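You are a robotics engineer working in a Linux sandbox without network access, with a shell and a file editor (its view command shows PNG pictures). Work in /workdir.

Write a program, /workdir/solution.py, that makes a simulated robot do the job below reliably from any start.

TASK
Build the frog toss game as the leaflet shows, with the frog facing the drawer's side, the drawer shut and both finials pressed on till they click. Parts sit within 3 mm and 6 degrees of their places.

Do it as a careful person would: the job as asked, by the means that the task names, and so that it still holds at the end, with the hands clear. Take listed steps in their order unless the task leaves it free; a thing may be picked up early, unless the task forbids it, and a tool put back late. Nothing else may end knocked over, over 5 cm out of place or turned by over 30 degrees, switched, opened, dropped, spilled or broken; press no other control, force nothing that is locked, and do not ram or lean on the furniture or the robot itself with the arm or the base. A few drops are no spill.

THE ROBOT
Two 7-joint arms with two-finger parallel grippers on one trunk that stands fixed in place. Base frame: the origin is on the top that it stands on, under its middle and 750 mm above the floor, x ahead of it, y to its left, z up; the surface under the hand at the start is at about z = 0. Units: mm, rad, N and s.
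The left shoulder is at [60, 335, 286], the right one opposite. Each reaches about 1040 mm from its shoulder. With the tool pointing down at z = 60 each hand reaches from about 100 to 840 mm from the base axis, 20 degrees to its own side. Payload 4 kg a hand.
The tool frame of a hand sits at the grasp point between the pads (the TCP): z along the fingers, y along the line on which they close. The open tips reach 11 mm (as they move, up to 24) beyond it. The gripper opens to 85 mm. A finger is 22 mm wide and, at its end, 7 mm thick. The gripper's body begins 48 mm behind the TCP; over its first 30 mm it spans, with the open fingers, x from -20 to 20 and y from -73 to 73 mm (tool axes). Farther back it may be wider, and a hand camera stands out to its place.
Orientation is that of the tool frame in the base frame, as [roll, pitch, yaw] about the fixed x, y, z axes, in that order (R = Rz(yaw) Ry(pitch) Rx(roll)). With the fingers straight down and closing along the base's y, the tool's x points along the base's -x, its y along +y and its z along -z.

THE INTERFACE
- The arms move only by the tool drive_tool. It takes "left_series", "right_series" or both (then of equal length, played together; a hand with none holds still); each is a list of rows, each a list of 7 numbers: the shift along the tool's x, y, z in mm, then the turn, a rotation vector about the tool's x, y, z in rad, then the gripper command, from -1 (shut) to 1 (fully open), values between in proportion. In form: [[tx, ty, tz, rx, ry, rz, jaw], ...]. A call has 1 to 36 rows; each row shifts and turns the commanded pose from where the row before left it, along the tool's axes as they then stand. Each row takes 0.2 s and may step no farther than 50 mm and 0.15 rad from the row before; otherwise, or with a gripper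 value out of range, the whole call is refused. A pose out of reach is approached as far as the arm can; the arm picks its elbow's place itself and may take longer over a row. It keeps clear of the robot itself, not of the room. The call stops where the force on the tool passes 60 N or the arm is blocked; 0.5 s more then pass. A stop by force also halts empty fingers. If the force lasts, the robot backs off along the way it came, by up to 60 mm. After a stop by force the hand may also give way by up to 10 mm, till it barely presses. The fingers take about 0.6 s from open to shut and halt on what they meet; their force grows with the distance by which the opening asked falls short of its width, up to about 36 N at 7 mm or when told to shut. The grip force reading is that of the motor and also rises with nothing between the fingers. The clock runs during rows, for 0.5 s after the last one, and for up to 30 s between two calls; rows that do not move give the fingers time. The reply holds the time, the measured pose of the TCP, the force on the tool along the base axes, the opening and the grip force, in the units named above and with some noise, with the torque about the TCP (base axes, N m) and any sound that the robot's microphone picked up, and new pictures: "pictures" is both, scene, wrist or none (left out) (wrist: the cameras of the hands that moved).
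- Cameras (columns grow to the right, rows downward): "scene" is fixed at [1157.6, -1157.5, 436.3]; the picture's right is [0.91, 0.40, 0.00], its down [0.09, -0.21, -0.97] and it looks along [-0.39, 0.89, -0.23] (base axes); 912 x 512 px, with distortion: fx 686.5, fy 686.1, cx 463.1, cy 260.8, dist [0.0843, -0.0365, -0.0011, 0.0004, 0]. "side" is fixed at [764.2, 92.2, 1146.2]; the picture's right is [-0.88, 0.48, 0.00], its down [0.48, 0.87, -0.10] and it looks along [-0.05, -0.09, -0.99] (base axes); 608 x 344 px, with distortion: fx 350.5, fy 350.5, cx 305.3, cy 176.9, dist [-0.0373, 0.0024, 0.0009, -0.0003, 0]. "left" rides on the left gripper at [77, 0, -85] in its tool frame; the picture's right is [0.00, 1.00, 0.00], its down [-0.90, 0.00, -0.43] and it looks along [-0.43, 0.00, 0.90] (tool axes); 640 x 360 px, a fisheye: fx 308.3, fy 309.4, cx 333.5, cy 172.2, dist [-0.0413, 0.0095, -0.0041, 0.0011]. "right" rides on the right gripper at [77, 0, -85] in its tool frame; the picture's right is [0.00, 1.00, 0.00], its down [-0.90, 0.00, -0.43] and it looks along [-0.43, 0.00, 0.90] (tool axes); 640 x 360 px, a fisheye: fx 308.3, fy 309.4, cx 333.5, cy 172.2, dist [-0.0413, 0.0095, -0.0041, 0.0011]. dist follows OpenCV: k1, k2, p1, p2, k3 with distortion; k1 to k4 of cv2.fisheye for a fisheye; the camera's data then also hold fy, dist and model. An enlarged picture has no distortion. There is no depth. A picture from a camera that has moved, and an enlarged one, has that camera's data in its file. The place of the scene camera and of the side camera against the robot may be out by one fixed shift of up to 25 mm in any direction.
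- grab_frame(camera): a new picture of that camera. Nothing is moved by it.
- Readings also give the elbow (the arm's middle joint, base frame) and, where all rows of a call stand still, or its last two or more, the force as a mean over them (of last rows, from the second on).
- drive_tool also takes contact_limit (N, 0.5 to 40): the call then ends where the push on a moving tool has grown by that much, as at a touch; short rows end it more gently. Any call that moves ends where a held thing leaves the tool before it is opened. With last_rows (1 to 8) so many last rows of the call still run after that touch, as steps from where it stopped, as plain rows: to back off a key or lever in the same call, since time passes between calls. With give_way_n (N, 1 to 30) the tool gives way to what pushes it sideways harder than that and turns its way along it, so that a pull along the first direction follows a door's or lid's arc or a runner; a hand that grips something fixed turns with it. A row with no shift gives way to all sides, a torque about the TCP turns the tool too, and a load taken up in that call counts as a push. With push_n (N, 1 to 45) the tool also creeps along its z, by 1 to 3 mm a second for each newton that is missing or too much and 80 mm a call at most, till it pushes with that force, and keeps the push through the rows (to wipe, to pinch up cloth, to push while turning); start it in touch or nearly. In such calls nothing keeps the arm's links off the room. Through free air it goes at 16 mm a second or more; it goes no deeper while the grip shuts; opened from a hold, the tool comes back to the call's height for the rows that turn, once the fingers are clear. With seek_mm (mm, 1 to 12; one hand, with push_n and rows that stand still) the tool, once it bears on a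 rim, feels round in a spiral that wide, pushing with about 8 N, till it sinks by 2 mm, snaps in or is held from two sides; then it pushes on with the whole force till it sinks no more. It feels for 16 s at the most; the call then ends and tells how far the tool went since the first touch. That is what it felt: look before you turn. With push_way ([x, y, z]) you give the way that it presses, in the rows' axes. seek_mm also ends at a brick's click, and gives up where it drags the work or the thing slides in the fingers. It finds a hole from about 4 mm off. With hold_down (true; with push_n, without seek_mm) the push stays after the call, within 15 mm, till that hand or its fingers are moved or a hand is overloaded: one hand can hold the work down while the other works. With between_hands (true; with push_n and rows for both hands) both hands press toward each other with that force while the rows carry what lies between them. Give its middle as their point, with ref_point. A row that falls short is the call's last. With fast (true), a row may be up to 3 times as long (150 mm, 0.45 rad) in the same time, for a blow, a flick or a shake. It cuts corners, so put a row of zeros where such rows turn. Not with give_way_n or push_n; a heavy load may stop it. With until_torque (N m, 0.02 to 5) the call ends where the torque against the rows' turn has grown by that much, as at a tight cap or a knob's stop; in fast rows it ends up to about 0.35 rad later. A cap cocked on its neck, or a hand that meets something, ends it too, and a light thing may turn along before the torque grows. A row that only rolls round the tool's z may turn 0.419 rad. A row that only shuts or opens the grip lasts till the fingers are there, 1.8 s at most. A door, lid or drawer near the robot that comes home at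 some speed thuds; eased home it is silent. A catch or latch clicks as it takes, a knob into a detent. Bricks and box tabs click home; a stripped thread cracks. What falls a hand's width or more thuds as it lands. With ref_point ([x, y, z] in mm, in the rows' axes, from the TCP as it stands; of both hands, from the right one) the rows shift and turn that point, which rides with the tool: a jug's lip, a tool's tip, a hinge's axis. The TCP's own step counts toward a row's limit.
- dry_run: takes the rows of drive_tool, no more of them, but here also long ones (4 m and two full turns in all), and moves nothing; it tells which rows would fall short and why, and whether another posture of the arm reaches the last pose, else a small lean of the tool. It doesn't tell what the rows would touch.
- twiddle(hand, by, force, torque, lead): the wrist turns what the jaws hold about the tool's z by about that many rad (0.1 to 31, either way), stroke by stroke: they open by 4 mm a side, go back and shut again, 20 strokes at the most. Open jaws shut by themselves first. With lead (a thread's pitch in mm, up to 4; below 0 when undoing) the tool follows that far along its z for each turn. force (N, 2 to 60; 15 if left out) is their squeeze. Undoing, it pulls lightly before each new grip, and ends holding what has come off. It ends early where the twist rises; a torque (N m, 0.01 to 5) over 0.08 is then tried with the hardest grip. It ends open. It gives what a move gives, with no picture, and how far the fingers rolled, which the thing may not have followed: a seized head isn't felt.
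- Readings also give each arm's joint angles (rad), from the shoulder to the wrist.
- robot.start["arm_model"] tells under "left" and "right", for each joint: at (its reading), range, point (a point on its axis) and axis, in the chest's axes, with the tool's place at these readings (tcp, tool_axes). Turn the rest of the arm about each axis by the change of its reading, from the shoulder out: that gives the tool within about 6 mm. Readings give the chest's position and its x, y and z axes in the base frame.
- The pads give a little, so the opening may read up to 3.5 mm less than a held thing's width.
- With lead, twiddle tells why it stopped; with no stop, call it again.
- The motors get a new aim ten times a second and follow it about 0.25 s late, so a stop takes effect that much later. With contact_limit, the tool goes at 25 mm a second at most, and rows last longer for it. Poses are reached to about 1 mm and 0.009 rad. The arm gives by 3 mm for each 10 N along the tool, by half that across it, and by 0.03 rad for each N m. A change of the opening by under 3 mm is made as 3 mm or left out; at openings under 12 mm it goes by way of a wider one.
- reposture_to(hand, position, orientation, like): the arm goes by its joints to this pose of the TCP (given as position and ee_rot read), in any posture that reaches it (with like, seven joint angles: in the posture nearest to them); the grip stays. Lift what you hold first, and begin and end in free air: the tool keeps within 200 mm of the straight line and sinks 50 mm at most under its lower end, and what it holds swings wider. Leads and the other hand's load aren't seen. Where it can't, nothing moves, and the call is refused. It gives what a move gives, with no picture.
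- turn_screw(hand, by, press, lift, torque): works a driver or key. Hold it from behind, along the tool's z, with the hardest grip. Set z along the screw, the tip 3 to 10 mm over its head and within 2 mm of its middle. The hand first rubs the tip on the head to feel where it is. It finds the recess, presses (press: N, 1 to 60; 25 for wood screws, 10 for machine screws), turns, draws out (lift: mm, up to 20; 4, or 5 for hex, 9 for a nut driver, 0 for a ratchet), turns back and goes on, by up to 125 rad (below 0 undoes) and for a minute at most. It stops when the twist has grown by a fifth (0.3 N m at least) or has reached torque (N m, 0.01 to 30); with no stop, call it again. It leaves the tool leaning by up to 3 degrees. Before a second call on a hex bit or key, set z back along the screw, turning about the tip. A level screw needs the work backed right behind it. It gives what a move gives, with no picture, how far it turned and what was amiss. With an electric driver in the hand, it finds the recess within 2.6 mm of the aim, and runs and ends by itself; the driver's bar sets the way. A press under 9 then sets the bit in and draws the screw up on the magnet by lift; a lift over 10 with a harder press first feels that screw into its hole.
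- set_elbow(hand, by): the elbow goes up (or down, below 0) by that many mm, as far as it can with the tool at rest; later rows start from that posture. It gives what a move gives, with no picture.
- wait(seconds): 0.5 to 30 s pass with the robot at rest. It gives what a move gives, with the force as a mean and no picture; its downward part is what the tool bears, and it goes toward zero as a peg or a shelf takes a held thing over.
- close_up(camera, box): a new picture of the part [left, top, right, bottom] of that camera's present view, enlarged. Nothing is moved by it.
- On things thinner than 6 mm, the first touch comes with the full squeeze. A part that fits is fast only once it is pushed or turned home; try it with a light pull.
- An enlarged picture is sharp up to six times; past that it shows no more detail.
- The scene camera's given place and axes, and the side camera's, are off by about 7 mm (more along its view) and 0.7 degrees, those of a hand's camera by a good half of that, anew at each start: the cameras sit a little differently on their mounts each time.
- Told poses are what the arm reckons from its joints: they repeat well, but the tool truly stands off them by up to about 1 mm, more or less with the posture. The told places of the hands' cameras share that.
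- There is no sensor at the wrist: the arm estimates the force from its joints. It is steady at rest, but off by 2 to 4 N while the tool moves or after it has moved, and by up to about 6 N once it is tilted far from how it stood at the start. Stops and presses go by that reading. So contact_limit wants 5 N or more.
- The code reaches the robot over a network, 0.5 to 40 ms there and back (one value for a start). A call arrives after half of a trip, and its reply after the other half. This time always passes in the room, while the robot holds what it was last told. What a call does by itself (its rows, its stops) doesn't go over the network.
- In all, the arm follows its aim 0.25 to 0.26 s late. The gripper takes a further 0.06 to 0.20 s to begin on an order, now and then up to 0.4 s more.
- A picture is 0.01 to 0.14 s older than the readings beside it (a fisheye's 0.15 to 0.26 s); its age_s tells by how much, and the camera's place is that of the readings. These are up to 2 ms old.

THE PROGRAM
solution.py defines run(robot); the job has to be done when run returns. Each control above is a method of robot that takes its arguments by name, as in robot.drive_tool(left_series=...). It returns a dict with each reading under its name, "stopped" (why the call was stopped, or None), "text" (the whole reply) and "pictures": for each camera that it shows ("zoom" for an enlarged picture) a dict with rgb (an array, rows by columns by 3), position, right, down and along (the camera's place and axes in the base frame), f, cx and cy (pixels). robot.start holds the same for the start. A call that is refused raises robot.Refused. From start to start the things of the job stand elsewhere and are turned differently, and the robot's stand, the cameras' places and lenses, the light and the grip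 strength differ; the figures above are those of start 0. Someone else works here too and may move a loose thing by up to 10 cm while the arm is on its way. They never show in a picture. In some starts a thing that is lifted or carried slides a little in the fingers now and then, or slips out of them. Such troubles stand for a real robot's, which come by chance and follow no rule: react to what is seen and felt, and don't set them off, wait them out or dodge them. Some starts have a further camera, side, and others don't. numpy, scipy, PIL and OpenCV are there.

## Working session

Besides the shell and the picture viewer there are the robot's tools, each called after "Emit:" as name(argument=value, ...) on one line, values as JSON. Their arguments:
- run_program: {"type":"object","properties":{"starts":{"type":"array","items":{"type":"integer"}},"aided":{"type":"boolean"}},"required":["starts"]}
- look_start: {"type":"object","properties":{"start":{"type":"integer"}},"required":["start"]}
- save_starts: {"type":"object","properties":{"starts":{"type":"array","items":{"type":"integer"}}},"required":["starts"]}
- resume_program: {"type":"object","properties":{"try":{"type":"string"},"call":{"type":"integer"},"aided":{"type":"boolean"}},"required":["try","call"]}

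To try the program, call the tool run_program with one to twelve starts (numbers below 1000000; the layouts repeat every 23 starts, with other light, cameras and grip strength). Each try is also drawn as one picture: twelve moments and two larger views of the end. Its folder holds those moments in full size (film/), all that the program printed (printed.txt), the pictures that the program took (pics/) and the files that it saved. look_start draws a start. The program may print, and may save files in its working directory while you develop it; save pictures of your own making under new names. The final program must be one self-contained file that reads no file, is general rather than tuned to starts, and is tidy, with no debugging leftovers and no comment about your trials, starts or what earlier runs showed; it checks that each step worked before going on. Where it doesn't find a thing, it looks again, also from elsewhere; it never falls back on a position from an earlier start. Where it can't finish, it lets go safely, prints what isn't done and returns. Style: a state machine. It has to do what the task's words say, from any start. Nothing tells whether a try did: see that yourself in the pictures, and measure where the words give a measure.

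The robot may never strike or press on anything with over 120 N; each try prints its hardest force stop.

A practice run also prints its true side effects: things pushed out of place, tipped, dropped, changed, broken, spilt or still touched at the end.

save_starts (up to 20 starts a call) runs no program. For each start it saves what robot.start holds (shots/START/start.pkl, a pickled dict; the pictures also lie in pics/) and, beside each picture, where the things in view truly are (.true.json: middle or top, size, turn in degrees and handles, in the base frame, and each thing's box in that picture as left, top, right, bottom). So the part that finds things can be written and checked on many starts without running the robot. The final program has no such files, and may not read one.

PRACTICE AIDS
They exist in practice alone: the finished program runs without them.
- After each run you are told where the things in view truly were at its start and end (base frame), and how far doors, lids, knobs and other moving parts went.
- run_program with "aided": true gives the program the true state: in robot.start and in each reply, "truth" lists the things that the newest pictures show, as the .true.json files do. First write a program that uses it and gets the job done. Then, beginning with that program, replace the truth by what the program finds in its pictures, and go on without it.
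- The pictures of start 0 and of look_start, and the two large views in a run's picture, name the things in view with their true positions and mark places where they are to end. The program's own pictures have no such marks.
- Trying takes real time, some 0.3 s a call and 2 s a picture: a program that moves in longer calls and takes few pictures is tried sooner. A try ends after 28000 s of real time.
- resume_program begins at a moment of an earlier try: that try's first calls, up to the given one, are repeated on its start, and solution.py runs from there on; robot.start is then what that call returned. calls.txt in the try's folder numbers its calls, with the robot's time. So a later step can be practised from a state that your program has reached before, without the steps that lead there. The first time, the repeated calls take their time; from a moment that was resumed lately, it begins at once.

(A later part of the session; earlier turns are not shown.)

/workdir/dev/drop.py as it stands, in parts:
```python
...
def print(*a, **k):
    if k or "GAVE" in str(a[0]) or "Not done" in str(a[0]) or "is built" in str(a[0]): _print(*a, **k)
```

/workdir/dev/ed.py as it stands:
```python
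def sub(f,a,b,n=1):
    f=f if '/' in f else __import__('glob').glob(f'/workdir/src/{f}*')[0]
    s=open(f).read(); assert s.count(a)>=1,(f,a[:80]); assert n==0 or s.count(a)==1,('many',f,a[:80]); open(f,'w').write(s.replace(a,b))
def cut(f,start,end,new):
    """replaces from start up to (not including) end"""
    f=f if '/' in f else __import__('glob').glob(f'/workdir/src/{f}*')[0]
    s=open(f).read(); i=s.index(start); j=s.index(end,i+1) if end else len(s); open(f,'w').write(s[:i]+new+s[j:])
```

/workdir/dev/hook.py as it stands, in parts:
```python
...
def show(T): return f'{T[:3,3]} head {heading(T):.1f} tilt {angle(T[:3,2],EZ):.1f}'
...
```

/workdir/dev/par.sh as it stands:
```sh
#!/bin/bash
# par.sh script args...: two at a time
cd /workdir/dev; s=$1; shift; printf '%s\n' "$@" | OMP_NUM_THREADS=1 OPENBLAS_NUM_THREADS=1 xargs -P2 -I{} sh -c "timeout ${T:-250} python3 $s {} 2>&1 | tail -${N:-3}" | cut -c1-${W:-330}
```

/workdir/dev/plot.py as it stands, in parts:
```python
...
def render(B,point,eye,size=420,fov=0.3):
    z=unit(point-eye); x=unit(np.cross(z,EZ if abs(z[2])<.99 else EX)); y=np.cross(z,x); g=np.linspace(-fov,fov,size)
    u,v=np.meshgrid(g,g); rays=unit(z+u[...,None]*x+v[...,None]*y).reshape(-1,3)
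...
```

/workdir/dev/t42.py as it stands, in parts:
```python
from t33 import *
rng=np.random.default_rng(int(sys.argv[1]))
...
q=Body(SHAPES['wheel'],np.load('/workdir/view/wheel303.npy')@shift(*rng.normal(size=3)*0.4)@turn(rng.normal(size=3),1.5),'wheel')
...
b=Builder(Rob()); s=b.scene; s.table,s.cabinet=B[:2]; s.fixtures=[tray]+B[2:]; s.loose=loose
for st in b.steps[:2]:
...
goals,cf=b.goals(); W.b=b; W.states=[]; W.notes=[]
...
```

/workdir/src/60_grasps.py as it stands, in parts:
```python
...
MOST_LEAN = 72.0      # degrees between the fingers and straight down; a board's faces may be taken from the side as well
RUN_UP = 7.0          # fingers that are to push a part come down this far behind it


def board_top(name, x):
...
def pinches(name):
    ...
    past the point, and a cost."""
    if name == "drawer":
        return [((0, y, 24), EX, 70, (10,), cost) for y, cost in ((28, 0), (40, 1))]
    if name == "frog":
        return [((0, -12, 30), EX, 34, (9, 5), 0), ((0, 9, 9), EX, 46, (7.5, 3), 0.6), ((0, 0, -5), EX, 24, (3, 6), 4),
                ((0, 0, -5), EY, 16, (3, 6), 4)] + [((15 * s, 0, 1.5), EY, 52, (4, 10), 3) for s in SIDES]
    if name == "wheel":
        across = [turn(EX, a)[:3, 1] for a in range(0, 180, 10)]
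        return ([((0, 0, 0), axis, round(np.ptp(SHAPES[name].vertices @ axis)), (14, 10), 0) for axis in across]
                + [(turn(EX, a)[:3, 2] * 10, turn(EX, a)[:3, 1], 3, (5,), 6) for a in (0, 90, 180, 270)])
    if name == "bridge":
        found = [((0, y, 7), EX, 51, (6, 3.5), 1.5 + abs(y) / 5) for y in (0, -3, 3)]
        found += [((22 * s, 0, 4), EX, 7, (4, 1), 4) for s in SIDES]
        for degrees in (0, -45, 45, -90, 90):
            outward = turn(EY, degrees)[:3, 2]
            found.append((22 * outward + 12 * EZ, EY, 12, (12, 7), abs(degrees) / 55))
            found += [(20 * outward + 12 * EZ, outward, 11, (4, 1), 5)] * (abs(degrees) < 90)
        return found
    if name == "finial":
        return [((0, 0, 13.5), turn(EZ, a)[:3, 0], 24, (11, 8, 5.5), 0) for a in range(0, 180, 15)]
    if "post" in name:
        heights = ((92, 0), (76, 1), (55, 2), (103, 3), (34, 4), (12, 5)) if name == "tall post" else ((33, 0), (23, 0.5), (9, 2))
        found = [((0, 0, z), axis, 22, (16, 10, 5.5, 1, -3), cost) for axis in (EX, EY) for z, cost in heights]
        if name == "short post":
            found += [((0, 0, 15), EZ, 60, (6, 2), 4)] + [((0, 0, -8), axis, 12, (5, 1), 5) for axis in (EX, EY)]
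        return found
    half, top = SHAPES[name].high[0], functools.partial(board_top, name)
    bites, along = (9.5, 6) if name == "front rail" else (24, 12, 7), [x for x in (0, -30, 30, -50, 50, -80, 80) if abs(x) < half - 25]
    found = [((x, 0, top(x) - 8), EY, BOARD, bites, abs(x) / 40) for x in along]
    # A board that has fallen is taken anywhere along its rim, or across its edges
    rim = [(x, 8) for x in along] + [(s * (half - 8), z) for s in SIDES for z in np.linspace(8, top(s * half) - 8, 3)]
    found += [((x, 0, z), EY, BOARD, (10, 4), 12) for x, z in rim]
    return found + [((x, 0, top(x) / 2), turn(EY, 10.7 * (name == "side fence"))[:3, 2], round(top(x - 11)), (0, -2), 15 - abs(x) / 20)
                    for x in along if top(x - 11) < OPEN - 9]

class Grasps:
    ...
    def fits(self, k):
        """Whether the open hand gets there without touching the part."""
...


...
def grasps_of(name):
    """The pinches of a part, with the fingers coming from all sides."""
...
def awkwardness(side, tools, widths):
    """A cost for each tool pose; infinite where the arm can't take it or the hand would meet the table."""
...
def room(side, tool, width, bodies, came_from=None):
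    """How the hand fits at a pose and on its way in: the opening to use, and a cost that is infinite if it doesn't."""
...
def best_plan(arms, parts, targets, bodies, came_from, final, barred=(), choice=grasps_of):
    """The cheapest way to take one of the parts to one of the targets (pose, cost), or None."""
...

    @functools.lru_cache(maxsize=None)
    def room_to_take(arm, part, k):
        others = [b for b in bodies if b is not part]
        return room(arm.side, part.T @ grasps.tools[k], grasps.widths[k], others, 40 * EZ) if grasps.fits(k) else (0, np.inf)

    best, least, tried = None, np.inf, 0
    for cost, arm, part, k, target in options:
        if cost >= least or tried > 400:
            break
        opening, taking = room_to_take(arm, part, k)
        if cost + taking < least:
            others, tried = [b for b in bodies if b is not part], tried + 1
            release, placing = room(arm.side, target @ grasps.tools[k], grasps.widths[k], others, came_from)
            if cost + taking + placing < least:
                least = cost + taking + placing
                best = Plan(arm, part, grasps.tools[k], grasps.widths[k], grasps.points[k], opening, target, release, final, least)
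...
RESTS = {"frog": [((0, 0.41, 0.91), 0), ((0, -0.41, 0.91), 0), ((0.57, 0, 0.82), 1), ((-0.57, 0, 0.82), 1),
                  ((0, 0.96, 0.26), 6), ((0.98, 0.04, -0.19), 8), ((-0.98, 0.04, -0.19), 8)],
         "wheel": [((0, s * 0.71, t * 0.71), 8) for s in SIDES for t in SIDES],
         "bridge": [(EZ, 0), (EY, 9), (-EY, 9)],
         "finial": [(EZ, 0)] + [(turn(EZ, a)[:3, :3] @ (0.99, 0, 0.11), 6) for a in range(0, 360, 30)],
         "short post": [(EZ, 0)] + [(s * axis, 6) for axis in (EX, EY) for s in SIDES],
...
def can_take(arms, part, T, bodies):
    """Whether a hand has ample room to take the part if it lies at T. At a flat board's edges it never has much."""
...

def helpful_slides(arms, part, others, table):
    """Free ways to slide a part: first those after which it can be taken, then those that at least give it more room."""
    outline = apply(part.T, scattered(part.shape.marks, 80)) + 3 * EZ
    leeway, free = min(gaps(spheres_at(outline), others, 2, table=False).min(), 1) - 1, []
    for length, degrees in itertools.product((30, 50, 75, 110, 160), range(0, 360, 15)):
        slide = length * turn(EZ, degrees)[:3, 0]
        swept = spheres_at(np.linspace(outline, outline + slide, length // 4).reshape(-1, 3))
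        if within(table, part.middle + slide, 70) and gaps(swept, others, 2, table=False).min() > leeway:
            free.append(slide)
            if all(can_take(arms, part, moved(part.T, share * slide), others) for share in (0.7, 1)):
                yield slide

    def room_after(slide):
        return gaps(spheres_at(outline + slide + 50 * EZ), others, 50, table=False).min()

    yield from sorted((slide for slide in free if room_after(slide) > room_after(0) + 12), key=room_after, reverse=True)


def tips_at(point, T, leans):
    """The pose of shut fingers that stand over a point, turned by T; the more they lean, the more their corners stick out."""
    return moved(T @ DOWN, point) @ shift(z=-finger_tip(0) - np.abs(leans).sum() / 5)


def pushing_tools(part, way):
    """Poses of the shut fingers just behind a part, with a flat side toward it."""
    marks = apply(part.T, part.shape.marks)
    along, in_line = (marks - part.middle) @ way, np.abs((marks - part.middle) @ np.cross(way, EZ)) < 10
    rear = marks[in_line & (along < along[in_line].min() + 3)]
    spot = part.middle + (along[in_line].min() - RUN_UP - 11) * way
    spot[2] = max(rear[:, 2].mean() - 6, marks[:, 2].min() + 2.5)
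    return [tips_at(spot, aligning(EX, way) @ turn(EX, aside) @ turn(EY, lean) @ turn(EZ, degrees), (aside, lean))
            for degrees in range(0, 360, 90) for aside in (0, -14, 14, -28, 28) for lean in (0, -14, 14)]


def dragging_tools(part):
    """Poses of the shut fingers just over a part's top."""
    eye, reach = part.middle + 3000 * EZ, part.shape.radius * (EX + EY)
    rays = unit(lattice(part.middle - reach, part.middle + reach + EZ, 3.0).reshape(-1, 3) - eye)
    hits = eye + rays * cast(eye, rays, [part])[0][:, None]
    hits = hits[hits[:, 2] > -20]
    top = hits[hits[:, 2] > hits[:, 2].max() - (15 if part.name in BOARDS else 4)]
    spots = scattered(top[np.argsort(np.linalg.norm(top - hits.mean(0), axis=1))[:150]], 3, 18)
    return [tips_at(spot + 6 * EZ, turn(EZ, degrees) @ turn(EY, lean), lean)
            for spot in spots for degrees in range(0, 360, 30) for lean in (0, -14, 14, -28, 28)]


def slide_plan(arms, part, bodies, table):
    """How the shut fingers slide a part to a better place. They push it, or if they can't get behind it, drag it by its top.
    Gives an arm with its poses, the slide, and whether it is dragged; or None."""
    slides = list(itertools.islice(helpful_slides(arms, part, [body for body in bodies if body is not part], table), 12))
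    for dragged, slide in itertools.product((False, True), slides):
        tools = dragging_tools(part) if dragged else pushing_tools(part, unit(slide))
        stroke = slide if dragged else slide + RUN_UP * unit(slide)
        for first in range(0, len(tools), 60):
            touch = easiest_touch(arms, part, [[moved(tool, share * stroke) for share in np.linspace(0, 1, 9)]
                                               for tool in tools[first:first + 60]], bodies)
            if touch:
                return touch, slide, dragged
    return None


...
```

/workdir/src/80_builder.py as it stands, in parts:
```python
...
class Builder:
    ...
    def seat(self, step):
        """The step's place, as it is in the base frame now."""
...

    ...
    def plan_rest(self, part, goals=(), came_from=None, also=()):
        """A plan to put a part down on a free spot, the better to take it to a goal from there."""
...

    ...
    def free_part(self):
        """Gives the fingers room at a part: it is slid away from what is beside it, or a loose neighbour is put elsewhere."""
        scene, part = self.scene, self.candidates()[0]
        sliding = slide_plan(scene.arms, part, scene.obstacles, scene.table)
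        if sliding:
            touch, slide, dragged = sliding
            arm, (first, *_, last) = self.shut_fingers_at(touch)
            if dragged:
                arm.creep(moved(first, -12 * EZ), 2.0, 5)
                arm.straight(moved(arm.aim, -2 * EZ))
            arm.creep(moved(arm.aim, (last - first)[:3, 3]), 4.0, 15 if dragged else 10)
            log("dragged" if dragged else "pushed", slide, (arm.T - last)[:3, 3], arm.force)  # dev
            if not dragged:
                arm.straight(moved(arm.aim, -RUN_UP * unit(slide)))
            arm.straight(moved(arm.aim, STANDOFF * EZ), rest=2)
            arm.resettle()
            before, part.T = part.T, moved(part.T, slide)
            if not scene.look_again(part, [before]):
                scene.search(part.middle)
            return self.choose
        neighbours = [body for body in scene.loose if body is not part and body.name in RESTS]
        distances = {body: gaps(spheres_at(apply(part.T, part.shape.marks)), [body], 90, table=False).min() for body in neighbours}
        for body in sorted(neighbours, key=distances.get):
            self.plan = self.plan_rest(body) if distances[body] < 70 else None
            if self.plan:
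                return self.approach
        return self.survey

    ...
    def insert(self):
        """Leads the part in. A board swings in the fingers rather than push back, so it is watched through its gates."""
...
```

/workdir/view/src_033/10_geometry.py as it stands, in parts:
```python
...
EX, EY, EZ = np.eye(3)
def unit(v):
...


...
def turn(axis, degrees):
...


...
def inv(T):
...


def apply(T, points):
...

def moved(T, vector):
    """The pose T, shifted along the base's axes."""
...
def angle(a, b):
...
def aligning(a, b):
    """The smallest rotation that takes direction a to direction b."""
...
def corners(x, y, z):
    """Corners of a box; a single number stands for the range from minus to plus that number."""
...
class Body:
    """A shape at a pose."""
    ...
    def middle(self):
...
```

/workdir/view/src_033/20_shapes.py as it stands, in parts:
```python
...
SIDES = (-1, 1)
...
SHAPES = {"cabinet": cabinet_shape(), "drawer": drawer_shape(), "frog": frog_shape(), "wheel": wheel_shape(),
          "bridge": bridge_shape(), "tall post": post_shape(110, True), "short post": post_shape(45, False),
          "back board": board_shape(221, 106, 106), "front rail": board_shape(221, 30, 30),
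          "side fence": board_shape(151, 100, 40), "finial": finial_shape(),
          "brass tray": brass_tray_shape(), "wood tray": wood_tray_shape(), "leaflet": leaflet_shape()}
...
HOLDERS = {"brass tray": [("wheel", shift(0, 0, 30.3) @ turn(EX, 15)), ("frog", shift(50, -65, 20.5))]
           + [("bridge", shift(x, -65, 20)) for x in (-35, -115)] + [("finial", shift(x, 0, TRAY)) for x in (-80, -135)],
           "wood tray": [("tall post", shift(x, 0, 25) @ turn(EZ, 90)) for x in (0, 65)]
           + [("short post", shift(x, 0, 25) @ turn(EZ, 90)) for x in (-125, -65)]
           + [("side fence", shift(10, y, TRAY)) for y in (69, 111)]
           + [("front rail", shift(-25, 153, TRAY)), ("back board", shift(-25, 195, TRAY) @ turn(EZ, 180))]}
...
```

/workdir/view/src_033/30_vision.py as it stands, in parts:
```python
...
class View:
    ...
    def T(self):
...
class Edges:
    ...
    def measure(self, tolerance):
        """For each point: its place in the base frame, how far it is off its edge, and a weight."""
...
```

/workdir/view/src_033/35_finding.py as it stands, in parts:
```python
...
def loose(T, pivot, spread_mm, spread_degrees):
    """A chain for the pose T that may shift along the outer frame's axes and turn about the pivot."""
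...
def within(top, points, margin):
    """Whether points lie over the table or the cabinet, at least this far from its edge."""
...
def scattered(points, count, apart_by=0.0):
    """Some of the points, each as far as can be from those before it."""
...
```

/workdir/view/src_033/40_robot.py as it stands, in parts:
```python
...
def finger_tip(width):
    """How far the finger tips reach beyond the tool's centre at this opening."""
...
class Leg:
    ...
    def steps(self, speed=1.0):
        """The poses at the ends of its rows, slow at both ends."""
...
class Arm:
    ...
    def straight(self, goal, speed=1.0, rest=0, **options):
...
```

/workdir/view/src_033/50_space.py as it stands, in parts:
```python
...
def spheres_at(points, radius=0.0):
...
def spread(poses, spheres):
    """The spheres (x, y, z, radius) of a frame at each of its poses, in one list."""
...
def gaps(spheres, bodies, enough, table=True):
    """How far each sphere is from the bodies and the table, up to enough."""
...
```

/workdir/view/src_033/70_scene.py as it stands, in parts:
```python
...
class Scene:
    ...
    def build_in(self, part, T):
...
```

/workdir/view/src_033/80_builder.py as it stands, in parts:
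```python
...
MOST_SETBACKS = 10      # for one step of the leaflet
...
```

```bash
cd /workdir/dev; sed '/^d=best_plan/,$d' t42.py > t43.py; cat >> t43.py <<'E'
g=grasps_of('wheel'); others=[x for x in s.obstacles if x is not q and x.name!='finial']
for arm in s.arms:
    c=g.costs+awkwardness(arm.side,q.T@g.tools,g.widths); u=np.flatnonzero(np.isfinite(c)); f=[k for k in u if g.fits(k)]
    r=[k for k in f if room(arm.side,q.T@g.tools[k],g.widths[k],others,40*EZ)[0]]
    print(arm.name,len(u),len(f),collections.Counter(int(g.widths[k]) for k in f),len(r))
    for k in sorted(r,key=lambda k:c[k])[:8]: print('   ',g.widths[k],round(c[k],1),g.tools[k][:3,2].round(2),round(angle((q.T@g.tools[k])[:3,2],-EZ)))
d=b.plan_rest(q,goals[::10],cf); print(d and d.cost)
E
python3 t43.py 1
```

```text
left 275 250 Counter({29: 84, 31: 72, 26: 54, 32: 39, 3: 1}) 0
right 838 665 Counter({26: 234, 29: 221, 31: 144, 32: 61, 3: 5}) 0
None
```

```bash
cd /workdir; cat > /tmp/e.py <<'E'
import sys; sys.path.insert(0,'/workdir/dev')
from ed import *
cut('60','''        return ([((0, 0, 0), axis, round''','''    if name == "bridge":''','''        found = [((0, 0, 0), axis, round(np.ptp(SHAPES[name].vertices @ axis)), (14, 10), 0) for axis in across]
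        # A wheel that has fallen may have to be taken by a paddle, or by an end of its axle
        for paddle in across[::9] + [-axis for axis in across[::9]]:
            found += [(10 * paddle, np.cross(paddle, EX), 3, (5, 2), 8), (10 * paddle, EX, 27, (5, 1), 7)]
        return found + [((21 * s, 0, 0), axis, 5, (5,), 9) for s in SIDES for axis in across[::3]]
''')
E
python3 /tmp/e.py; cd dev; python3 t43.py 1; N=2 ./par.sh t42.py 1 2 3 4
```

```text
left 553 305 Counter({29: 84, 31: 72, 26: 54, 27: 47, 32: 39, 3: 9}) 9
    27 11.2 [ 0.   -0.87 -0.5 ] 33
    27 11.8 [ 0.   -0.87 -0.5 ] 33
    27 11.9 [ 0.   -0.87 -0.5 ] 33
    27 12.2 [ 0.   -0.77 -0.64] 30
    27 12.3 [ 0.   -0.77 -0.64] 30
    27 12.6 [ 0.   -0.77 -0.64] 30
    27 14.5 [ 0.   -0.87 -0.5 ] 33
    27 15.1 [ 0.   -0.87 -0.5 ] 33
right 1710 832 Counter({26: 234, 29: 221, 31: 144, 27: 92, 32: 61, 5: 54, 3: 26}) 22
    27 8.7 [ 0.   -0.77 -0.64] 30
    27 8.9 [ 0.   -0.87 -0.5 ] 33
    27 9.4 [ 0.   -0.77 -0.64] 30
    27 9.4 [ 0.   -0.77 -0.64] 30
    27 9.4 [ 0.   -0.77 -0.64] 30
    27 9.5 [ 0.   -0.87 -0.5 ] 33
    27 9.5 [ 0.   -0.87 -0.5 ] 33
    27 9.5 [ 0.   -0.87 -0.5 ] 33
27.306336734159068
direct 14.6
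== 303 wheel DONE ['carry'] cpu 13 [] 
direct 14.6
== 303 wheel DONE ['carry'] cpu 13 [] 
direct 14.5
== 303 wheel DONE ['carry'] cpu 13 [] 
direct None
== 303 wheel DONE ['put_down', 'put_down', 'put_down', 'put_down', 'put_down', 'put_down', 'put_down', 'put_down', 'carry'] cpu 91 [] wheel: the wheel is hard to turn over x5
```

```bash
cd /workdir/dev; V=1 timeout 100 python3 t42.py 4 2>&1 | grep -v "STATE\|elbow\|look again" | cut -c1-170 | head -24
```

```text
    plan ('right', 'wheel', array([ 0.,  0., 10.]), np.int64(3), 23, 23, 'lean', 41, 44) 14.54 27018 357
direct 14.5
    plan ('right', 'wheel', array([ 0.,  0., 10.]), np.int64(3), 23, 23, 'lean', 41, 44) 14.54 27018 357
    plan ('right', 'wheel', array([ 0.,  0., 10.]), np.int64(27), 43, 43, 'lean', 29, 5) 27.21 13886 1
    plan ('left', 'wheel', array([ 0.,  0., 10.]), np.int64(3), 23, 23, 'lean', 45, 0) 11.08 1397 157
    watch [-0.88 -0.32 -0.34] [ 0.94 -0.   -0.34]
== 303 wheel DONE ['carry'] cpu 13 [] 
```

```bash
cd /workdir/dev; for k in 2 3; do (V=1 timeout 60 python3 t42.py $k 2>&1 | grep -v "STATE\|elbow\|look again" | cut -c1-170 | head -14 > /tmp/o$k) & done; wait; cat /tmp/o2 /tmp/o3
```

```text
    plan ('right', 'wheel', array([ 0.,  0., 10.]), np.int64(3), 23, 23, 'lean', 40, 44) 14.61 24981 314
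direct 14.6
    plan ('right', 'wheel', array([ 0.,  0., 10.]), np.int64(3), 23, 23, 'lean', 40, 44) 14.61 24981 314
    plan ('right', 'wheel', array([ 0.,  0., 10.]), np.int64(27), 43, 43, 'lean', 30, 5) 27.3 13361 1
    plan ('left', 'wheel', array([ 0.,  0., 10.]), np.int64(3), 23, 23, 'lean', 45, 0) 11.08 1397 157
    watch [-0.88 -0.32 -0.34] [ 0.94 -0.   -0.34]
== 303 wheel DONE ['carry'] cpu 13 [] 
```

```bash
cd /workdir/dev; sed '/^d=best_plan/,$d' t42.py > t44.py; cat >> t44.py <<'E'
s.loose=[q]; d=b.plan_rest(q,goals[::10],cf); print('rest',d.cost,show(d.target) if 'show' in globals() else d.target, d.target[2,:3])
q.T=d.target; others=[x for x in s.obstacles if x is not q]; g=grasps_of('wheel')
for arm in s.arms:
    c=g.costs+awkwardness(arm.side,q.T@g.tools,g.widths); u=np.flatnonzero(np.isfinite(c)); f=[k for k in u if g.fits(k)]
    r=[k for k in f if room(arm.side,q.T@g.tools[k],g.widths[k],others,40*EZ)[0]]
    print(arm.name,len(u),len(f),collections.Counter(int(g.widths[k]) for k in r))
t=time.time(); p=best_plan(s.arms,[q],[(x,0) for x in goals],s.obstacles,cf,True); print(LOG[-1],time.time()-t)
E
python3 t44.py 3
```

```text
rest 27.271410175224897 [620.   -60.    12.23] rot [  0.    68.88 166.3 ] head 180.00 tilt 45.00 [0.   0.71 0.71]
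left 309 124 Counter({27: 86, 3: 28})
right 427 156 Counter({27: 102, 3: 38})
plan None inf 12029 401 2.2193994522094727
```

```bash
cd /workdir; cat > /tmp/e.py <<'E'
import sys; sys.path.insert(0,'/workdir/dev')
from ed import *
sub('60','''        # A wheel that has fallen may have to be taken by a paddle, or by an end of its axle
''','''        # A wheel that has fallen stands on two paddles; if it lies askew, it is taken by a paddle or by an end of its axle
        found += [((0, 0, 0), unit((0, s, 1)), 24, (9.5, 7), 1.5) for s in SIDES]
''')
sub('60','tried > 400:','tried > 1000:')
E
python3 /tmp/e.py; cd dev; python3 t44.py 3;  N=2 ./par.sh t42.py 1 2 3 4 5 6
```

```text
rest 18.220389767073044 [620.   -60.    12.23] rot [ 21.7   52.38 126.46] head 135.00 tilt 45.00 [0.   0.71 0.71]
left 383 152 Counter({27: 80, 3: 24, 24: 19})
right 388 158 Counter({27: 72, 24: 39, 3: 26})
plan ('right', 'wheel', array([0., 0., 0.]), np.int64(24), 40, 40, 'lean', 0, 5) 2.04 12260 4 0.21964263916015625
direct 14.6
== 303 wheel DONE ['carry'] cpu 12 [] 
direct 14.6
== 303 wheel DONE ['carry'] cpu 12 [] 
direct 14.3
== 303 wheel DONE ['carry'] cpu 12 [] 
direct 14.5
== 303 wheel DONE ['carry'] cpu 12 [] 
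direct 14.9
== 303 wheel DONE ['carry'] cpu 11 [] 
direct 14.8
== 303 wheel DONE ['carry'] cpu 11 [] 
```

```bash
cd /workdir; N=2 W=260 T=200 dev/par.sh t40.py 030_start101:t:1 030_start102:t:2 030_start103:t:3 030_start104:t:4 030_start105:t:5 030_start106:s:6 030_start107:s:7 030_start108:f:8 030_start109:f:9 030_start110:b:10 030_start111:b:11 030_start100:g:12 | grep -v '^ *\[\]'
```

```text
== start101:t:1 z11 tall post DONE ['free_part', 'put_down', 'carry'] cpu 57 ['plan_step 39s'] tall post: no grasp was found x1 | hand gap -1.8 tall post in free_part tall post x1 | hand gap -2.6 tall post in free_part tall post x1 | hand gap -2.9 tall post in
      ['dragged [ 19.41 -72.44   0.  ] [  0.   0']
== start102:t:2 z11 tall post FAILED ['free_part', 'free_part', 'free_part', 'free_part', 'free_part', 'free_part', 'free_part', 'free_part', 'free_part', 'give_up'] cpu 147 [] tall post: no grasp was found x10 | hand gap -7.7 tall post in free_part tall post 
      ['pushed [-110.    0.    0.] [ 0.  0. -0.]']
== start104:t:4 z11 tall post DONE ['put_down', 'put_down', 'carry'] cpu 31 [] 
== start105:t:5 z11 tall post DONE ['free_part', 'put_down', 'carry'] cpu 30 ['plan_step 21s'] tall post: no grasp was found x1 | hand gap -7.4 tall post in free_part tall post x1 | hand gap -5.6 tall post in free_part tall post x1
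      ['pushed [ 28.47 106.25   0.  ] [0. 0. 0.]']
== start103:t:3 z11 tall post FAILED ['free_part', 'put_down', 'free_part', 'free_part', 'free_part', 'free_part', 'free_part', 'free_part', 'free_part', 'free_part', 'give_up'] cpu 183 [] tall post: no grasp was found x10
== start107:s:7 z11 short post DONE ['put_down', 'carry'] cpu 5 [] 
== start106:s:6 z11 short post DONE ['free_part', 'put_down', 'carry'] cpu 36 ['plan_step 20s'] short post: no grasp was found x1 | hand gap -3.5 short post in free_part short post x2 | hand gap -3.6 short post in free_part short post x1
      ['dragged [50.  0.  0.] [  0.   0. -14.] [']
== start108:f:8 z12 finial DONE ['free_part', 'put_down', 'carry'] cpu 37 ['plan_step 21s'] finial: no grasp was found x1 | hand gap -7.4 finial in free_part finial x1
      ['pushed [160.   0.   0.] [0. 0. 0.] [0. 0']
== start110:b:10 z6 bridge DONE ['put_down', 'put_down', 'carry'] cpu 23 [] bridge: the bridge is hard to turn over x1
== start111:b:11 z6 bridge DONE ['put_down', 'put_down', 'carry'] cpu 23 [] 
== start100:g:12 z29 frog DONE ['free_part', 'carry'] cpu 20 [] frog: no grasp was found x1 | hand gap -13.6 frog in free_part frog x1 | hand gap -10.0 frog in free_part frog x1 | hand gap -5.6 frog in free_part frog x1
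      ['pushed [ 19.41 -72.44   0.  ] [0. 0. 0.]']
```

```bash
cd /workdir/dev; sed '/^go_on/,$d' t40.py > t45.py; cat >> t45.py <<'E'
from plot import *
ims=[render(s.obstacles+[s.table],q.middle,q.middle+np.array((60,0.01,620.)),420,0.38)]
print(q.middle.round(), apply(inv(s.cabinet.T),q.middle).round(), s.cabinet.T[:2,3].round())
oth=[x for x in s.obstacles if x is not q]
print([v[:2].round() for v in itertools.islice(helpful_slides(s.arms,q,oth,s.table),12)])
r=slide_plan(s.arms,q,s.obstacles,s.table); print(r and r[1:])
if r: q.T=moved(q.T,r[1]); print(can_take(s.arms,q,q.T,oth))
ims.append(render(s.obstacles+[s.table],q.middle,q.middle+np.array((60,0.01,620.)),420,0.38))
cv2.imwrite(f'/tmp/{run}.png',np.hstack(ims))
E
N=4 ./par.sh t45.py 030_start102:t:2 030_start103:t:3; python3 -c "
import cv2,numpy as np; cv2.imwrite('/workdir/view/a.png',np.vstack([cv2.imread(f'/tmp/030_start10{k}.png') for k in (2,3)]))"
```

```text
[448. 155.  11.] [145.  42.  11.] [490.  10.]
[]
None
[ 445. -198.   11.] [-153.  -44.   11.] [429. -40.]
[array([-110.,    0.]), array([-75.,   0.])]
(array([-110.,    0.,    0.]), False)
False[ WARN:0@0.010] global loadsave.cpp:275 findDecoder imread_('/tmp/030_start102.png'): can't open/read file: check file path/integrity
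[ WARN:0@0.010] global loadsave.cpp:275 findDecoder imread_('/tmp/030_start103.png'): can't open/read file: check file path/integrity
Traceback (most recent call last):
  File "<string>", line 2, in <module>
    import cv2,numpy as np; cv2.imwrite('/workdir/view/a.png',np.vstack([cv2.imread(f'/tmp/030_start10{k}.png') for k in (2,3)]))
                            ~~~~~~~~~~~^^^^^^^^^^^^^^^^^^^^^^^^^^^^^^^^^^^^^^^^^^^^^^^^^^^^^^^^^^^^^^^^^^^^^^^^^^^^^^^^^^^^^^^^^^
cv2.error: OpenCV(4.12.0) :-1: error: (-5:Bad argument) in function 'imwrite'
> Overload resolution failed:
>  - img data type = object is not supported
>  - Expected Ptr<cv::UMat> for argument 'img'
```

View /workdir/view/a.png

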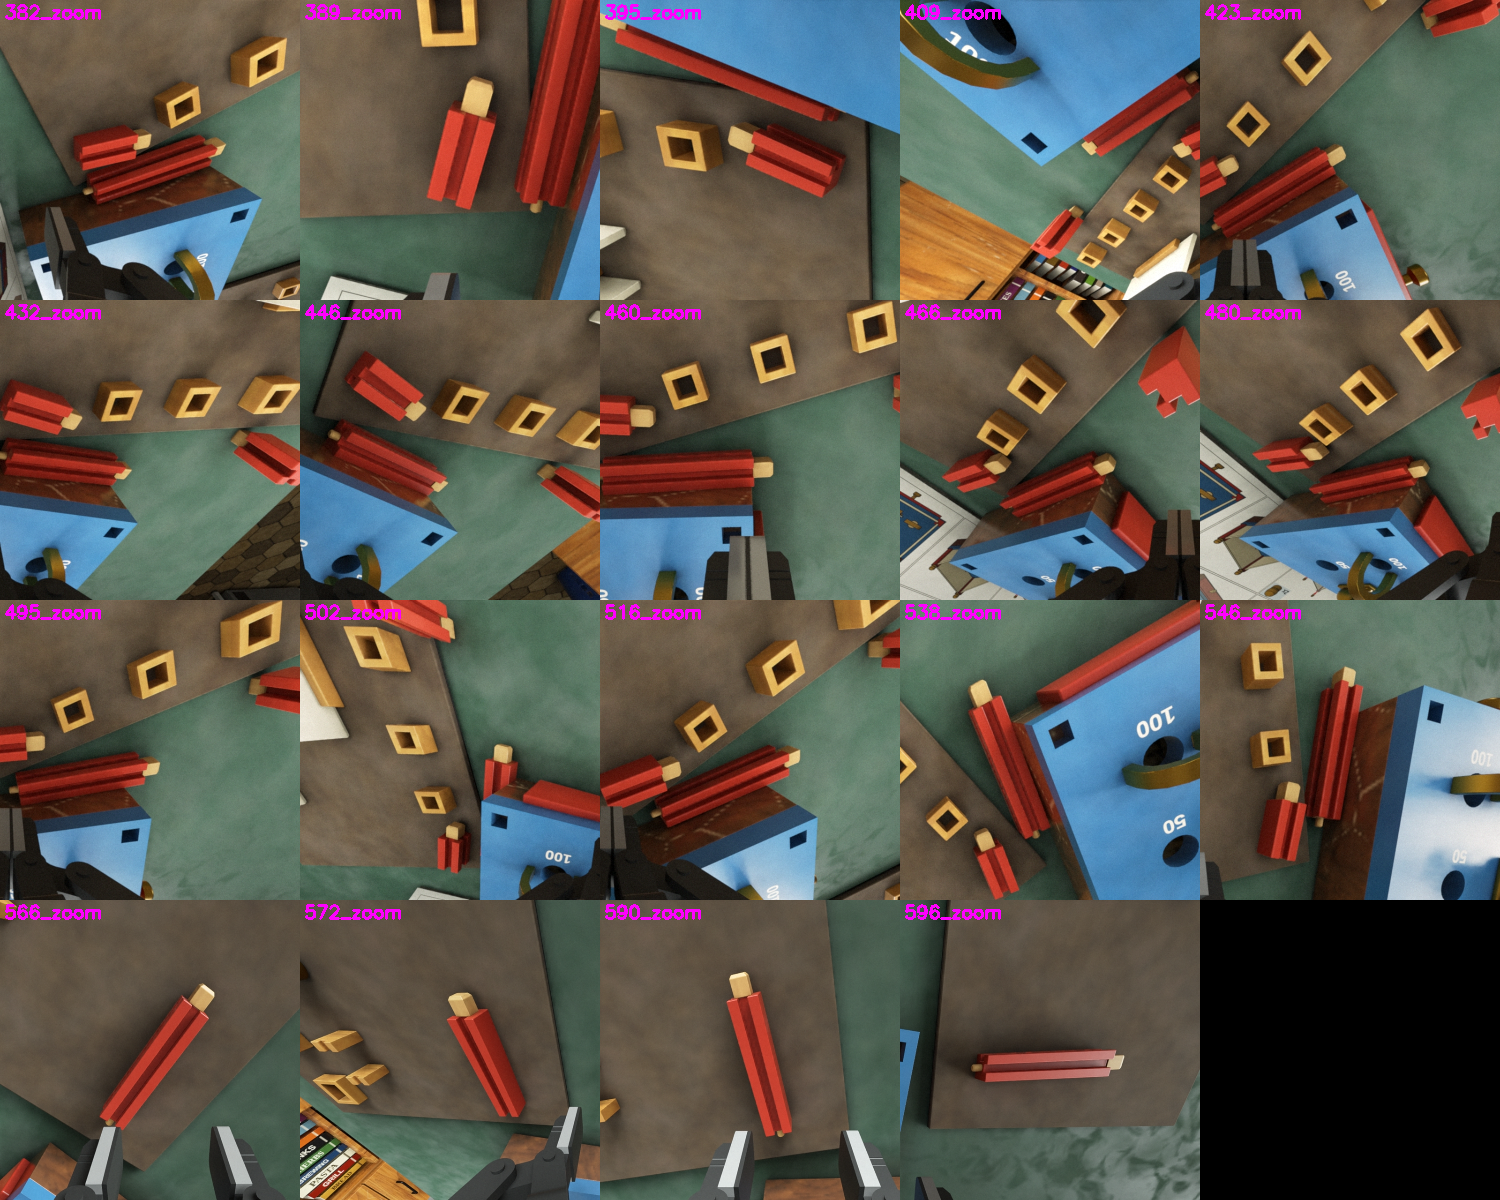

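```bash
cd /workdir; ls -t /tmp/*.png | head -3; cd dev; sed -i "s#f'/tmp/{run}.png'#f'/tmp/t45_{seed}.png'#" t45.py; N=0 ./par.sh t45.py 030_start102:t:2 030_start103:t:3; python3 -c "
import cv2,numpy as np; cv2.imwrite('/workdir/view/b.png',np.hstack([cv2.imread(f'/tmp/t45_{k}.png')[:,:w] for k,w in ((2,840),(3,420))]))"
```

```text
/tmp/<function run at 0x7fccda9fa700>.png
/tmp/<function run at 0x7f4645316700>.png
```

View /workdir/view/b.png

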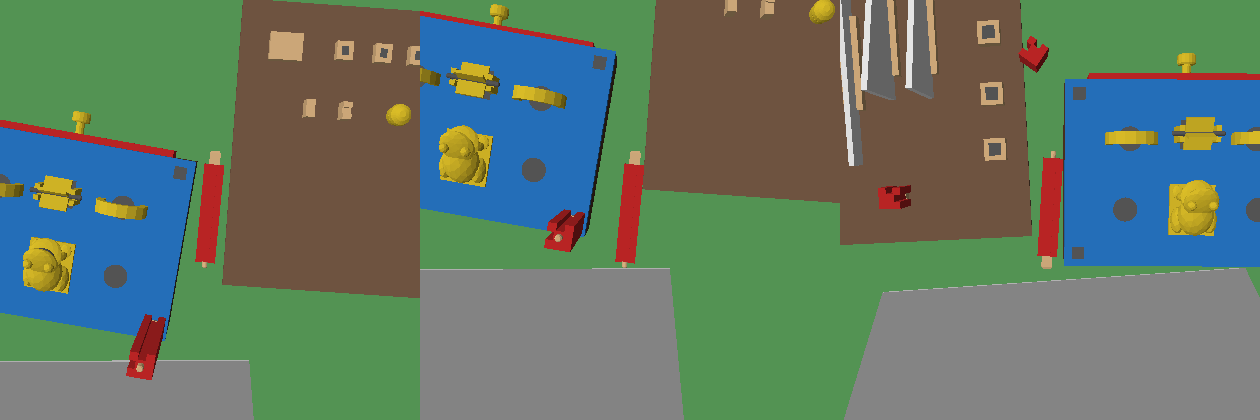

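```bash
cd /workdir; cat > /tmp/e.py <<'E'
import sys; sys.path.insert(0,'/workdir/dev')
from ed import *
sub('60','''        if name == "short post":
            found += [((0, 0, 15), EZ, 60, (6, 2), 4)] + [((0, 0, -8), axis, 12, (5, 1), 5) for axis in (EX, EY)]
        return found
''','''        found += [((0, 0, -8), axis, 12, (5, 1), 5 if name == "short post" else 9) for axis in (EX, EY)]
        return found + [((0, 0, 15), EZ, 60, (6, 2), 4)] * (name == "short post")
''')
cut('60','def helpful_slides(','def tips_at(','''def helpful_slides(arms, part, others, table):
    """Two lists of free ways to slide a part: those after which it can be taken, and those that at least give it more room."""
    outline = apply(part.T, scattered(part.shape.marks, 80)) + 3 * EZ
    leeway = min(gaps(spheres_at(outline), others, 2, table=False).min(), 1) - 1.5
    lanes = [body.T[:3, k] for body in others if body.name in (*HOLDERS, "cabinet") for k in (0, 1)] + list(part.T[:3, :3].T)
    ways = [s * unit(lane * [1, 1, 0]) for lane in lanes if abs(lane[2]) < 0.5 for s in SIDES]
    ways += [turn(EZ, degrees)[:3, 0] for degrees in range(0, 360, 15)]

    def is_free(slide):
        swept = spheres_at(np.linspace(outline, outline + slide, 40).reshape(-1, 3))
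        return within(table, part.middle + slide, 70) and gaps(swept, others, 2, table=False).min() > leeway

    def room_after(slide):
        return gaps(spheres_at(outline + slide + 50 * EZ), others, 50, table=False).min()

    free = [length * way for length in (30, 50, 75, 110, 160) for way in ways if is_free(length * way)]
    enough = (slide for slide in free if all(can_take(arms, part, moved(part.T, share * slide), others) for share in (0.7, 1)))
    roomier = [slide for slide in free if room_after(slide) > room_after(0) + 12]
    return list(itertools.islice(enough, 12)), sorted(roomier, key=room_after, reverse=True)[:12]


''')
sub('60','''    slides = list(itertools.islice(helpful_slides(arms, part, [body for body in bodies if body is not part], table), 12))
    for dragged, slide in itertools.product((False, True), slides):
''','''    choices = helpful_slides(arms, part, [body for body in bodies if body is not part], table)
    for dragged, slide in [(dragged, slide) for slides in choices for dragged in (False, True) for slide in slides]:
''')
E
python3 /tmp/e.py; N=2 W=200 T=240 dev/par.sh t40.py 030_start102:t:2 030_start103:t:3 030_start101:t:1 030_start105:t:5 030_start106:t:6 030_start107:t:7 | grep -v '^ *\[\]' | sed 's/hand gap[^|]*|*//g'
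```

```text
== start102:t:2 z11 tall post DONE ['free_part', 'put_down', 'carry'] cpu 44 [] tall post: no grasp was found x1 | 
      ['pushed [74.82 -5.2  -0.  ] [ 0.  0. -0.]']
== start103:t:3 z11 tall post DONE ['free_part', 'put_down', 'free_part', 'put_down', 'carry'] cpu 64 [] tall post: no grasp was found x2 | 
      ['dragged [160.    -0.34  -0.  ] [  0.   0']
== start105:t:5 z11 tall post DONE ['free_part', 'put_down', 'carry'] cpu 35 ['plan_step 22s'] tall post: no grasp was found x1 |  
      ['dragged [49.21 -8.88 -0.  ] [  0.   0. -']
== start106:t:6 z11 tall post DONE ['carry'] cpu 2 [] 
== start101:t:1 z11 tall post DONE ['free_part', 'put_down', 'carry'] cpu 60 ['plan_step 41s'] tall post: no grasp was found x1 |  
      ['dragged [  28.47 -106.25    0.  ] [  0. ']
== start107:t:7 z11 tall post DONE ['free_part', 'put_down', 'carry'] cpu 41 ['plan_step 21s'] tall post: no grasp was found x1 |  
      ['dragged [-28.98   7.76   0.  ] [  0.   0']
```

```bash
cd /workdir; python3 - <<'E'
L=[l.split() for l in open('runs/033_start304/calls.txt') if l[0].isdigit()]
t={int(p[0]):float(p[1]) for p in L}
for a in (355,371,391,406,422,439,457): print(a,[f'{L[k-1][3][:2]}{t[k]-t[k-1]:.1f}' for k in range(a-1,a+7)])
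E
grep -h "dragged" runs/0[23]*/log.txt | cut -c1-150 | head -20
```

```text
355 ['dr28.4', 'dr2.1', 'dr3.3', 'dr1.6', 'dr0.7', 'dr4.3', 'dr1.5', 'dr0.1']
371 ['dr30.0', 'dr2.7', 'dr3.5', 'dr1.7', 'dr0.7', 'dr3.1', 'dr1.5', 'dr0.0']
391 ['dr1.8', 'dr3.3', 'dr1.9', 'dr0.7', 'dr3.1', 'dr1.5', 'dr0.0', 'dr1.8']
406 ['dr26.4', 'dr2.3', 'dr3.2', 'dr2.1', 'dr0.7', 'dr3.1', 'dr1.5', 'dr0.0']
422 ['dr27.1', 'dr2.4', 'dr3.5', 'dr1.7', 'dr0.7', 'dr3.1', 'dr1.5', 'dr0.1']
439 ['dr27.4', 'dr3.2', 'dr3.3', 'dr1.7', 'dr0.7', 'dr3.1', 'dr1.5', 'dr0.0']
457 ['dr2.0', 'dr3.3', 'dr2.2', 'dr0.7', 'dr3.1', 'dr1.5', 'dr0.0', 'dr1.7']
[ 821.1 #533] dragged [25.  43.3  0. ] [ 0.43 -0.76 -8.83] [ 1.1 -1.1  1.7]
[ 880.1 #574] dragged [21.21 21.21  0.  ] [ 0.76 -0.49 -7.55] [-2.4 -0.2  5.7]
[ 615.3 #478] dragged [-30.   0.   0.] [ 1.72  0.58 -8.19] [5.3 0.3 5.2]
[ 646.1 #494] dragged [-30.   0.   0.] [  0.18   0.61 -14.44] [ 1.7 -0.3  2.4]
[ 703.6 #539] dragged [-28.98   7.76   0.  ] [  0.17   0.98 -12.7 ] [ 1.8 -0.8  1.4]
[ 735.1 #556] dragged [-28.98   7.76   0.  ] [-0.22 -0.26 -8.56] [2.4 0.6 0.1]
[ 765.6 #572] dragged [-25.98  15.     0.  ] [ 0.62 -0.87 -8.19] [ 2.3 -0.2  1.7]
[ 796.6 #590] dragged [-28.98   7.76   0.  ] [ 0.01  0.33 -7.98] [1.5 0.  1.4]
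[ 827.3 #607] dragged [-28.98   7.76   0.  ] [-0.13 -0.01 -8.21] [0.6 0.7 1.9]
[ 859.5 #624] dragged [30.  0.  0.] [-6.07 -2.83 -8.21] [-8.5 -7.5  9.9]
[ 892.0 #642] dragged [-28.98   7.76   0.  ] [-0.54 -0.28 -8.16] [1.9 1.5 0.5]
[ 924.4 #660] dragged [-30.   0.   0.] [  0.69  -1.04 -11.52] [2.1 0.6 2.9]
[2000.4 #1444] dragged [110.   0.   0.] [-1.41  0.38 -7.  ] [-1.7  0.3  6.1]
[2021.3 #1460] dragged [30.  0.  0.] [-0.72  0.28 -9.22] [-2.1  0.3  5.5]
[2042.6 #1476] dragged [30.  0.  0.] [ -0.86   0.3  -14.11] [ 1.  -0.1  2.2]
[2064.6 #1492] dragged [30.  0.  0.] [  0.13  -0.34 -14.09] [-1.5  0.7  1.4]
[2085.2 #1508] dragged [30.  0.  0.] [ -0.23   0.24 -14.07] [ 0.2 -0.6  1.6]
[2106.9 #1524] dragged [30.  0.  0.] [ -0.27   0.31 -14.7 ] [ 0.7 -1.   0.4]
[2324.8 #1657] dragged [15.   25.98  0.  ] [  0.29  -0.11 -14.33] [-0.4  0.9  0.4]
[ 897.3 #650] dragged [  0. 110.   0.] [ -0.65   0.72 -14.04] [-0.5 -3.9  2.6]
```

```bash
cd /workdir; cat > /tmp/e.py <<'E'
import sys; sys.path.insert(0,'/workdir/dev')
from ed import *
cut('60','def pushing_tools(','def dragging_tools(','''def pushing_tools(part, way):
    """Poses of the shut fingers just behind a part, with a flat side toward it; the lowest and most central come first."""
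    marks, across = apply(part.T, part.shape.marks), np.cross(way, EZ)
    along, in_line = (marks - part.middle) @ way, np.abs((marks - part.middle) @ across) < 10
    rear = marks[in_line & (along < along[in_line].min() + 3)]
    behind = (part.middle + (along[in_line].min() - RUN_UP - 11) * way) * [1, 1, 0]
    heights = sorted({max(rear[:, 2].mean() - below, marks[:, 2].min() + 2.5) for below in (6, 1)})
    return [tips_at(behind + z * EZ + mm * across, aligning(EX, way) @ turn(EX, aside) @ turn(EY, lean) @ turn(EZ, degrees), (aside, lean))
            for mm in (0, -6, 6) for z in heights
            for degrees in range(0, 360, 90) for aside in (0, -14, 14, -28, 28) for lean in (0, -14, 14)]


''')
sub('80','arm.straight(moved(arm.aim, -2 * EZ))','arm.straight(moved(arm.aim, -3.5 * EZ))')
E
python3 /tmp/e.py; N=2 W=200 T=280 dev/par.sh t40.py 030_start103:t:3 030_start101:t:1 030_start105:t:5 030_start107:t:7 030_start106:s:6 030_start108:f:8 | grep -v '^ *\[\]' | sed 's/hand gap[^|]*|*//g'
cat > dev/fresh.py <<'E'


# ---- development only: begin in the middle of a build ----
def run(robot):
    robot = Spy(robot)
    left = robot.start["left_position"]
    b = Builder(robot)
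    locate = b.scene.locate_cabinet
    def first(views):
        locate(views); del b.scene.locate_cabinet
        for step in b.steps[:DONE]:
            part = Body(SHAPES[step.name], b.seat(step), step.name)
            b.scene.loose.append(part); b.scene.build_in(part, part.T); step.part, step.done = part, True
        b.scene.drawer = b.steps[0].part
        b.scene.measure(views, (3, 2))
    b.scene.locate_cabinet = first
    choose = b.choose
    def until():
        return b.finish if b.steps[UNTIL].done else choose()
    until.__name__ = "choose"
    b.choose = until
    b.run()
checkpoint = lambda *a: None
E
sed -n '/^def __init__\|class Arm/,/self.clicked = False/p' src/40_robot.py | head -14; sed -n '183,192p' runs/033_start303/calls.txt | tr '\n' ';'; sed -n '322,332p' runs/033_start304/calls.txt | tr '\n' ';'
```

```text
== start101:t:1 z11 tall post DONE ['free_part', 'put_down', 'carry'] cpu 66 ['plan_step 39s'] tall post: no grasp was found x1 |  
      ['dragged [  28.47 -106.25    0.  ] [  0. ']
== start103:t:3 z11 tall post DONE ['free_part', 'put_down', 'free_part', 'put_down', 'carry'] cpu 67 [] tall post: no grasp was found x2 | 
      ['dragged [160.    -0.34  -0.  ] [  0.    ']
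== start105:t:5 z11 tall post DONE ['free_part', 'put_down', 'carry'] cpu 49 ['plan_step 21s', 'free_part 24s'] tall post: no grasp was found x1 |  han
      ['dragged [49.21 -8.88 -0.  ] [  0.    0. ']
== start107:t:7 z11 tall post DONE ['free_part', 'put_down', 'carry'] cpu 80 ['free_part 53s'] tall post: no grasp was found x1 |  
      ['dragged [-28.98   7.76   0.  ] [  0.    ']
== start108:f:8 z12 finial DONE ['free_part', 'put_down', 'carry'] cpu 37 ['plan_step 21s'] finial: no grasp was found x1 | 
      ['pushed [157.42 -28.64   0.  ] [0. 0. 0.]']
== start106:s:6 z11 short post DONE ['free_part', 'put_down', 'carry'] cpu 72 ['plan_step 21s', 'free_part 46s'] short post: no grasp was found x1 | 
      ['dragged [49.95 -2.34 -0.  ] [  0.    0. ']
class Arm:
    """One arm: what it was told, what it reads, its camera, and what it holds."""

    def __init__(self, robot, name, side):
        self.robot, self.name, self.side = robot, name, side
        self.read(robot.start)
        self.aim, self.opening = self.T, OPEN
        picture = robot.start["pictures"][name]
        self.lens, self.camera = Lens(picture), inv(self.T) @ told_pose(picture)
        self.mount = Joint(np.eye(4), 4.0, 0.5)
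        self.load = self.grip = self.held_width = self.stopped = None
        self.clicked = False
183 259.0 s drive_tool;184 260.1 s drive_tool;185 262.1 s drive_tool;186 264.9 s drive_tool;187 264.9 s dry_run;188 268.1 s drive_tool;189 268.1 s dry_run;190 269.4 s drive_tool;191 272.1 s drive_tool;192 273.2 s drive_tool;322 461.8 s drive_tool;323 461.8 s grab_frame;324 461.8 s dry_run;325 464.3 s drive_tool;326 464.3 s grab_frame;327 464.4 s dry_run;328 467.7 s drive_tool;329 467.7 s grab_frame;330 467.7 s dry_run;331 470.1 s drive_tool;332 470.1 s grab_frame;
```

```bash
cd /workdir; cat > /tmp/e.py <<'E'
import sys; sys.path.insert(0,'/workdir/dev')
from ed import *
cut('60','''    free = [length * way for length''','def tips_at(','''    def is_enough(slide):
        return all(can_take(arms, part, moved(part.T, share * slide), others) for share in (0.7, 1))

    free = [list(itertools.takewhile(is_free, np.outer((30, 50, 75, 110, 160), way))) for way in ways]
    enough = [slide for slides in free for slide in itertools.islice(filter(is_enough, slides), 1)]
    roomier = [slide for slides in free for slide in slides if room_after(slide) > room_after(0) + 12]
    return sorted(enough, key=np.linalg.norm), sorted(roomier, key=room_after, reverse=True)[:12]


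''')
sub('60','''        stroke = slide if dragged else slide + RUN_UP * unit(slide)
''','''        tools = list(itertools.compress(tools, gaps(spread(tools, TIP), bodies, 2).reshape(-1, len(TIP)).min(1) > 1))
        stroke = slide if dragged else slide + RUN_UP * unit(slide)
''')
sub('60','''RUN_UP = 7.0          # fingers that are to push a part come down this far behind it
''','''RUN_UP = 7.0          # fingers that are to push a part come down this far behind it
TIP = spheres_at(np.vstack([corners(11, 14, (finger_tip(0), finger_tip(0) - 30)), corners(19, 14, (-22, -60))]))     # of shut fingers
''')
sub('/workdir/dev/fresh.py','''    left = robot.start["left_position"]
''','''    robot.start = dict(robot.wait(seconds=0.5))
    robot.start["pictures"] = {n: robot.grab_frame(camera=n)["pictures"][n] for n in ("left", "right")}
''')
E
python3 /tmp/e.py; N=2 W=200 T=280 dev/par.sh t40.py 030_start103:t:3 030_start101:t:1 030_start105:t:5 030_start107:t:7 030_start106:s:6 030_start102:t:2 | grep -v '^ *\[\]' | sed 's/hand gap[^|]*|*//g'
```

```text
== start101:t:1 z11 tall post DONE ['free_part', 'put_down', 'carry'] cpu 59 ['plan_step 41s'] tall post: no grasp was found x1 |  
      ['dragged [  28.47 -106.25    0.  ] [  0. ']
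== start103:t:3 z11 tall post DONE ['free_part', 'put_down', 'free_part', 'put_down', 'carry'] cpu 61 [] tall post: no grasp was found x2 |  
      ['dragged [160.    -0.34  -0.  ] [  0.    ']
== start105:t:5 z11 tall post DONE ['free_part', 'put_down', 'carry'] cpu 34 ['plan_step 24s'] tall post: no grasp was found x1 |  
      ['dragged [49.21 -8.88 -0.  ] [  0.    0. ']
== start107:t:7 z11 tall post DONE ['free_part', 'put_down', 'carry'] cpu 37 ['plan_step 24s'] tall post: no grasp was found x1 |  
      ['dragged [-28.98   7.76   0.  ] [  0.    ']
== start106:s:6 z11 short post DONE ['free_part', 'put_down', 'carry'] cpu 40 ['plan_step 24s'] short post: no grasp was found x1 |  
      ['dragged [49.95 -2.34 -0.  ] [  0.    0. ']
== start102:t:2 z11 tall post DONE ['free_part', 'put_down', 'carry'] cpu 45 [] tall post: no grasp was found x1 | 
      ['pushed [74.82 -5.2  -0.  ] [ 0.  0. -0.]']
```

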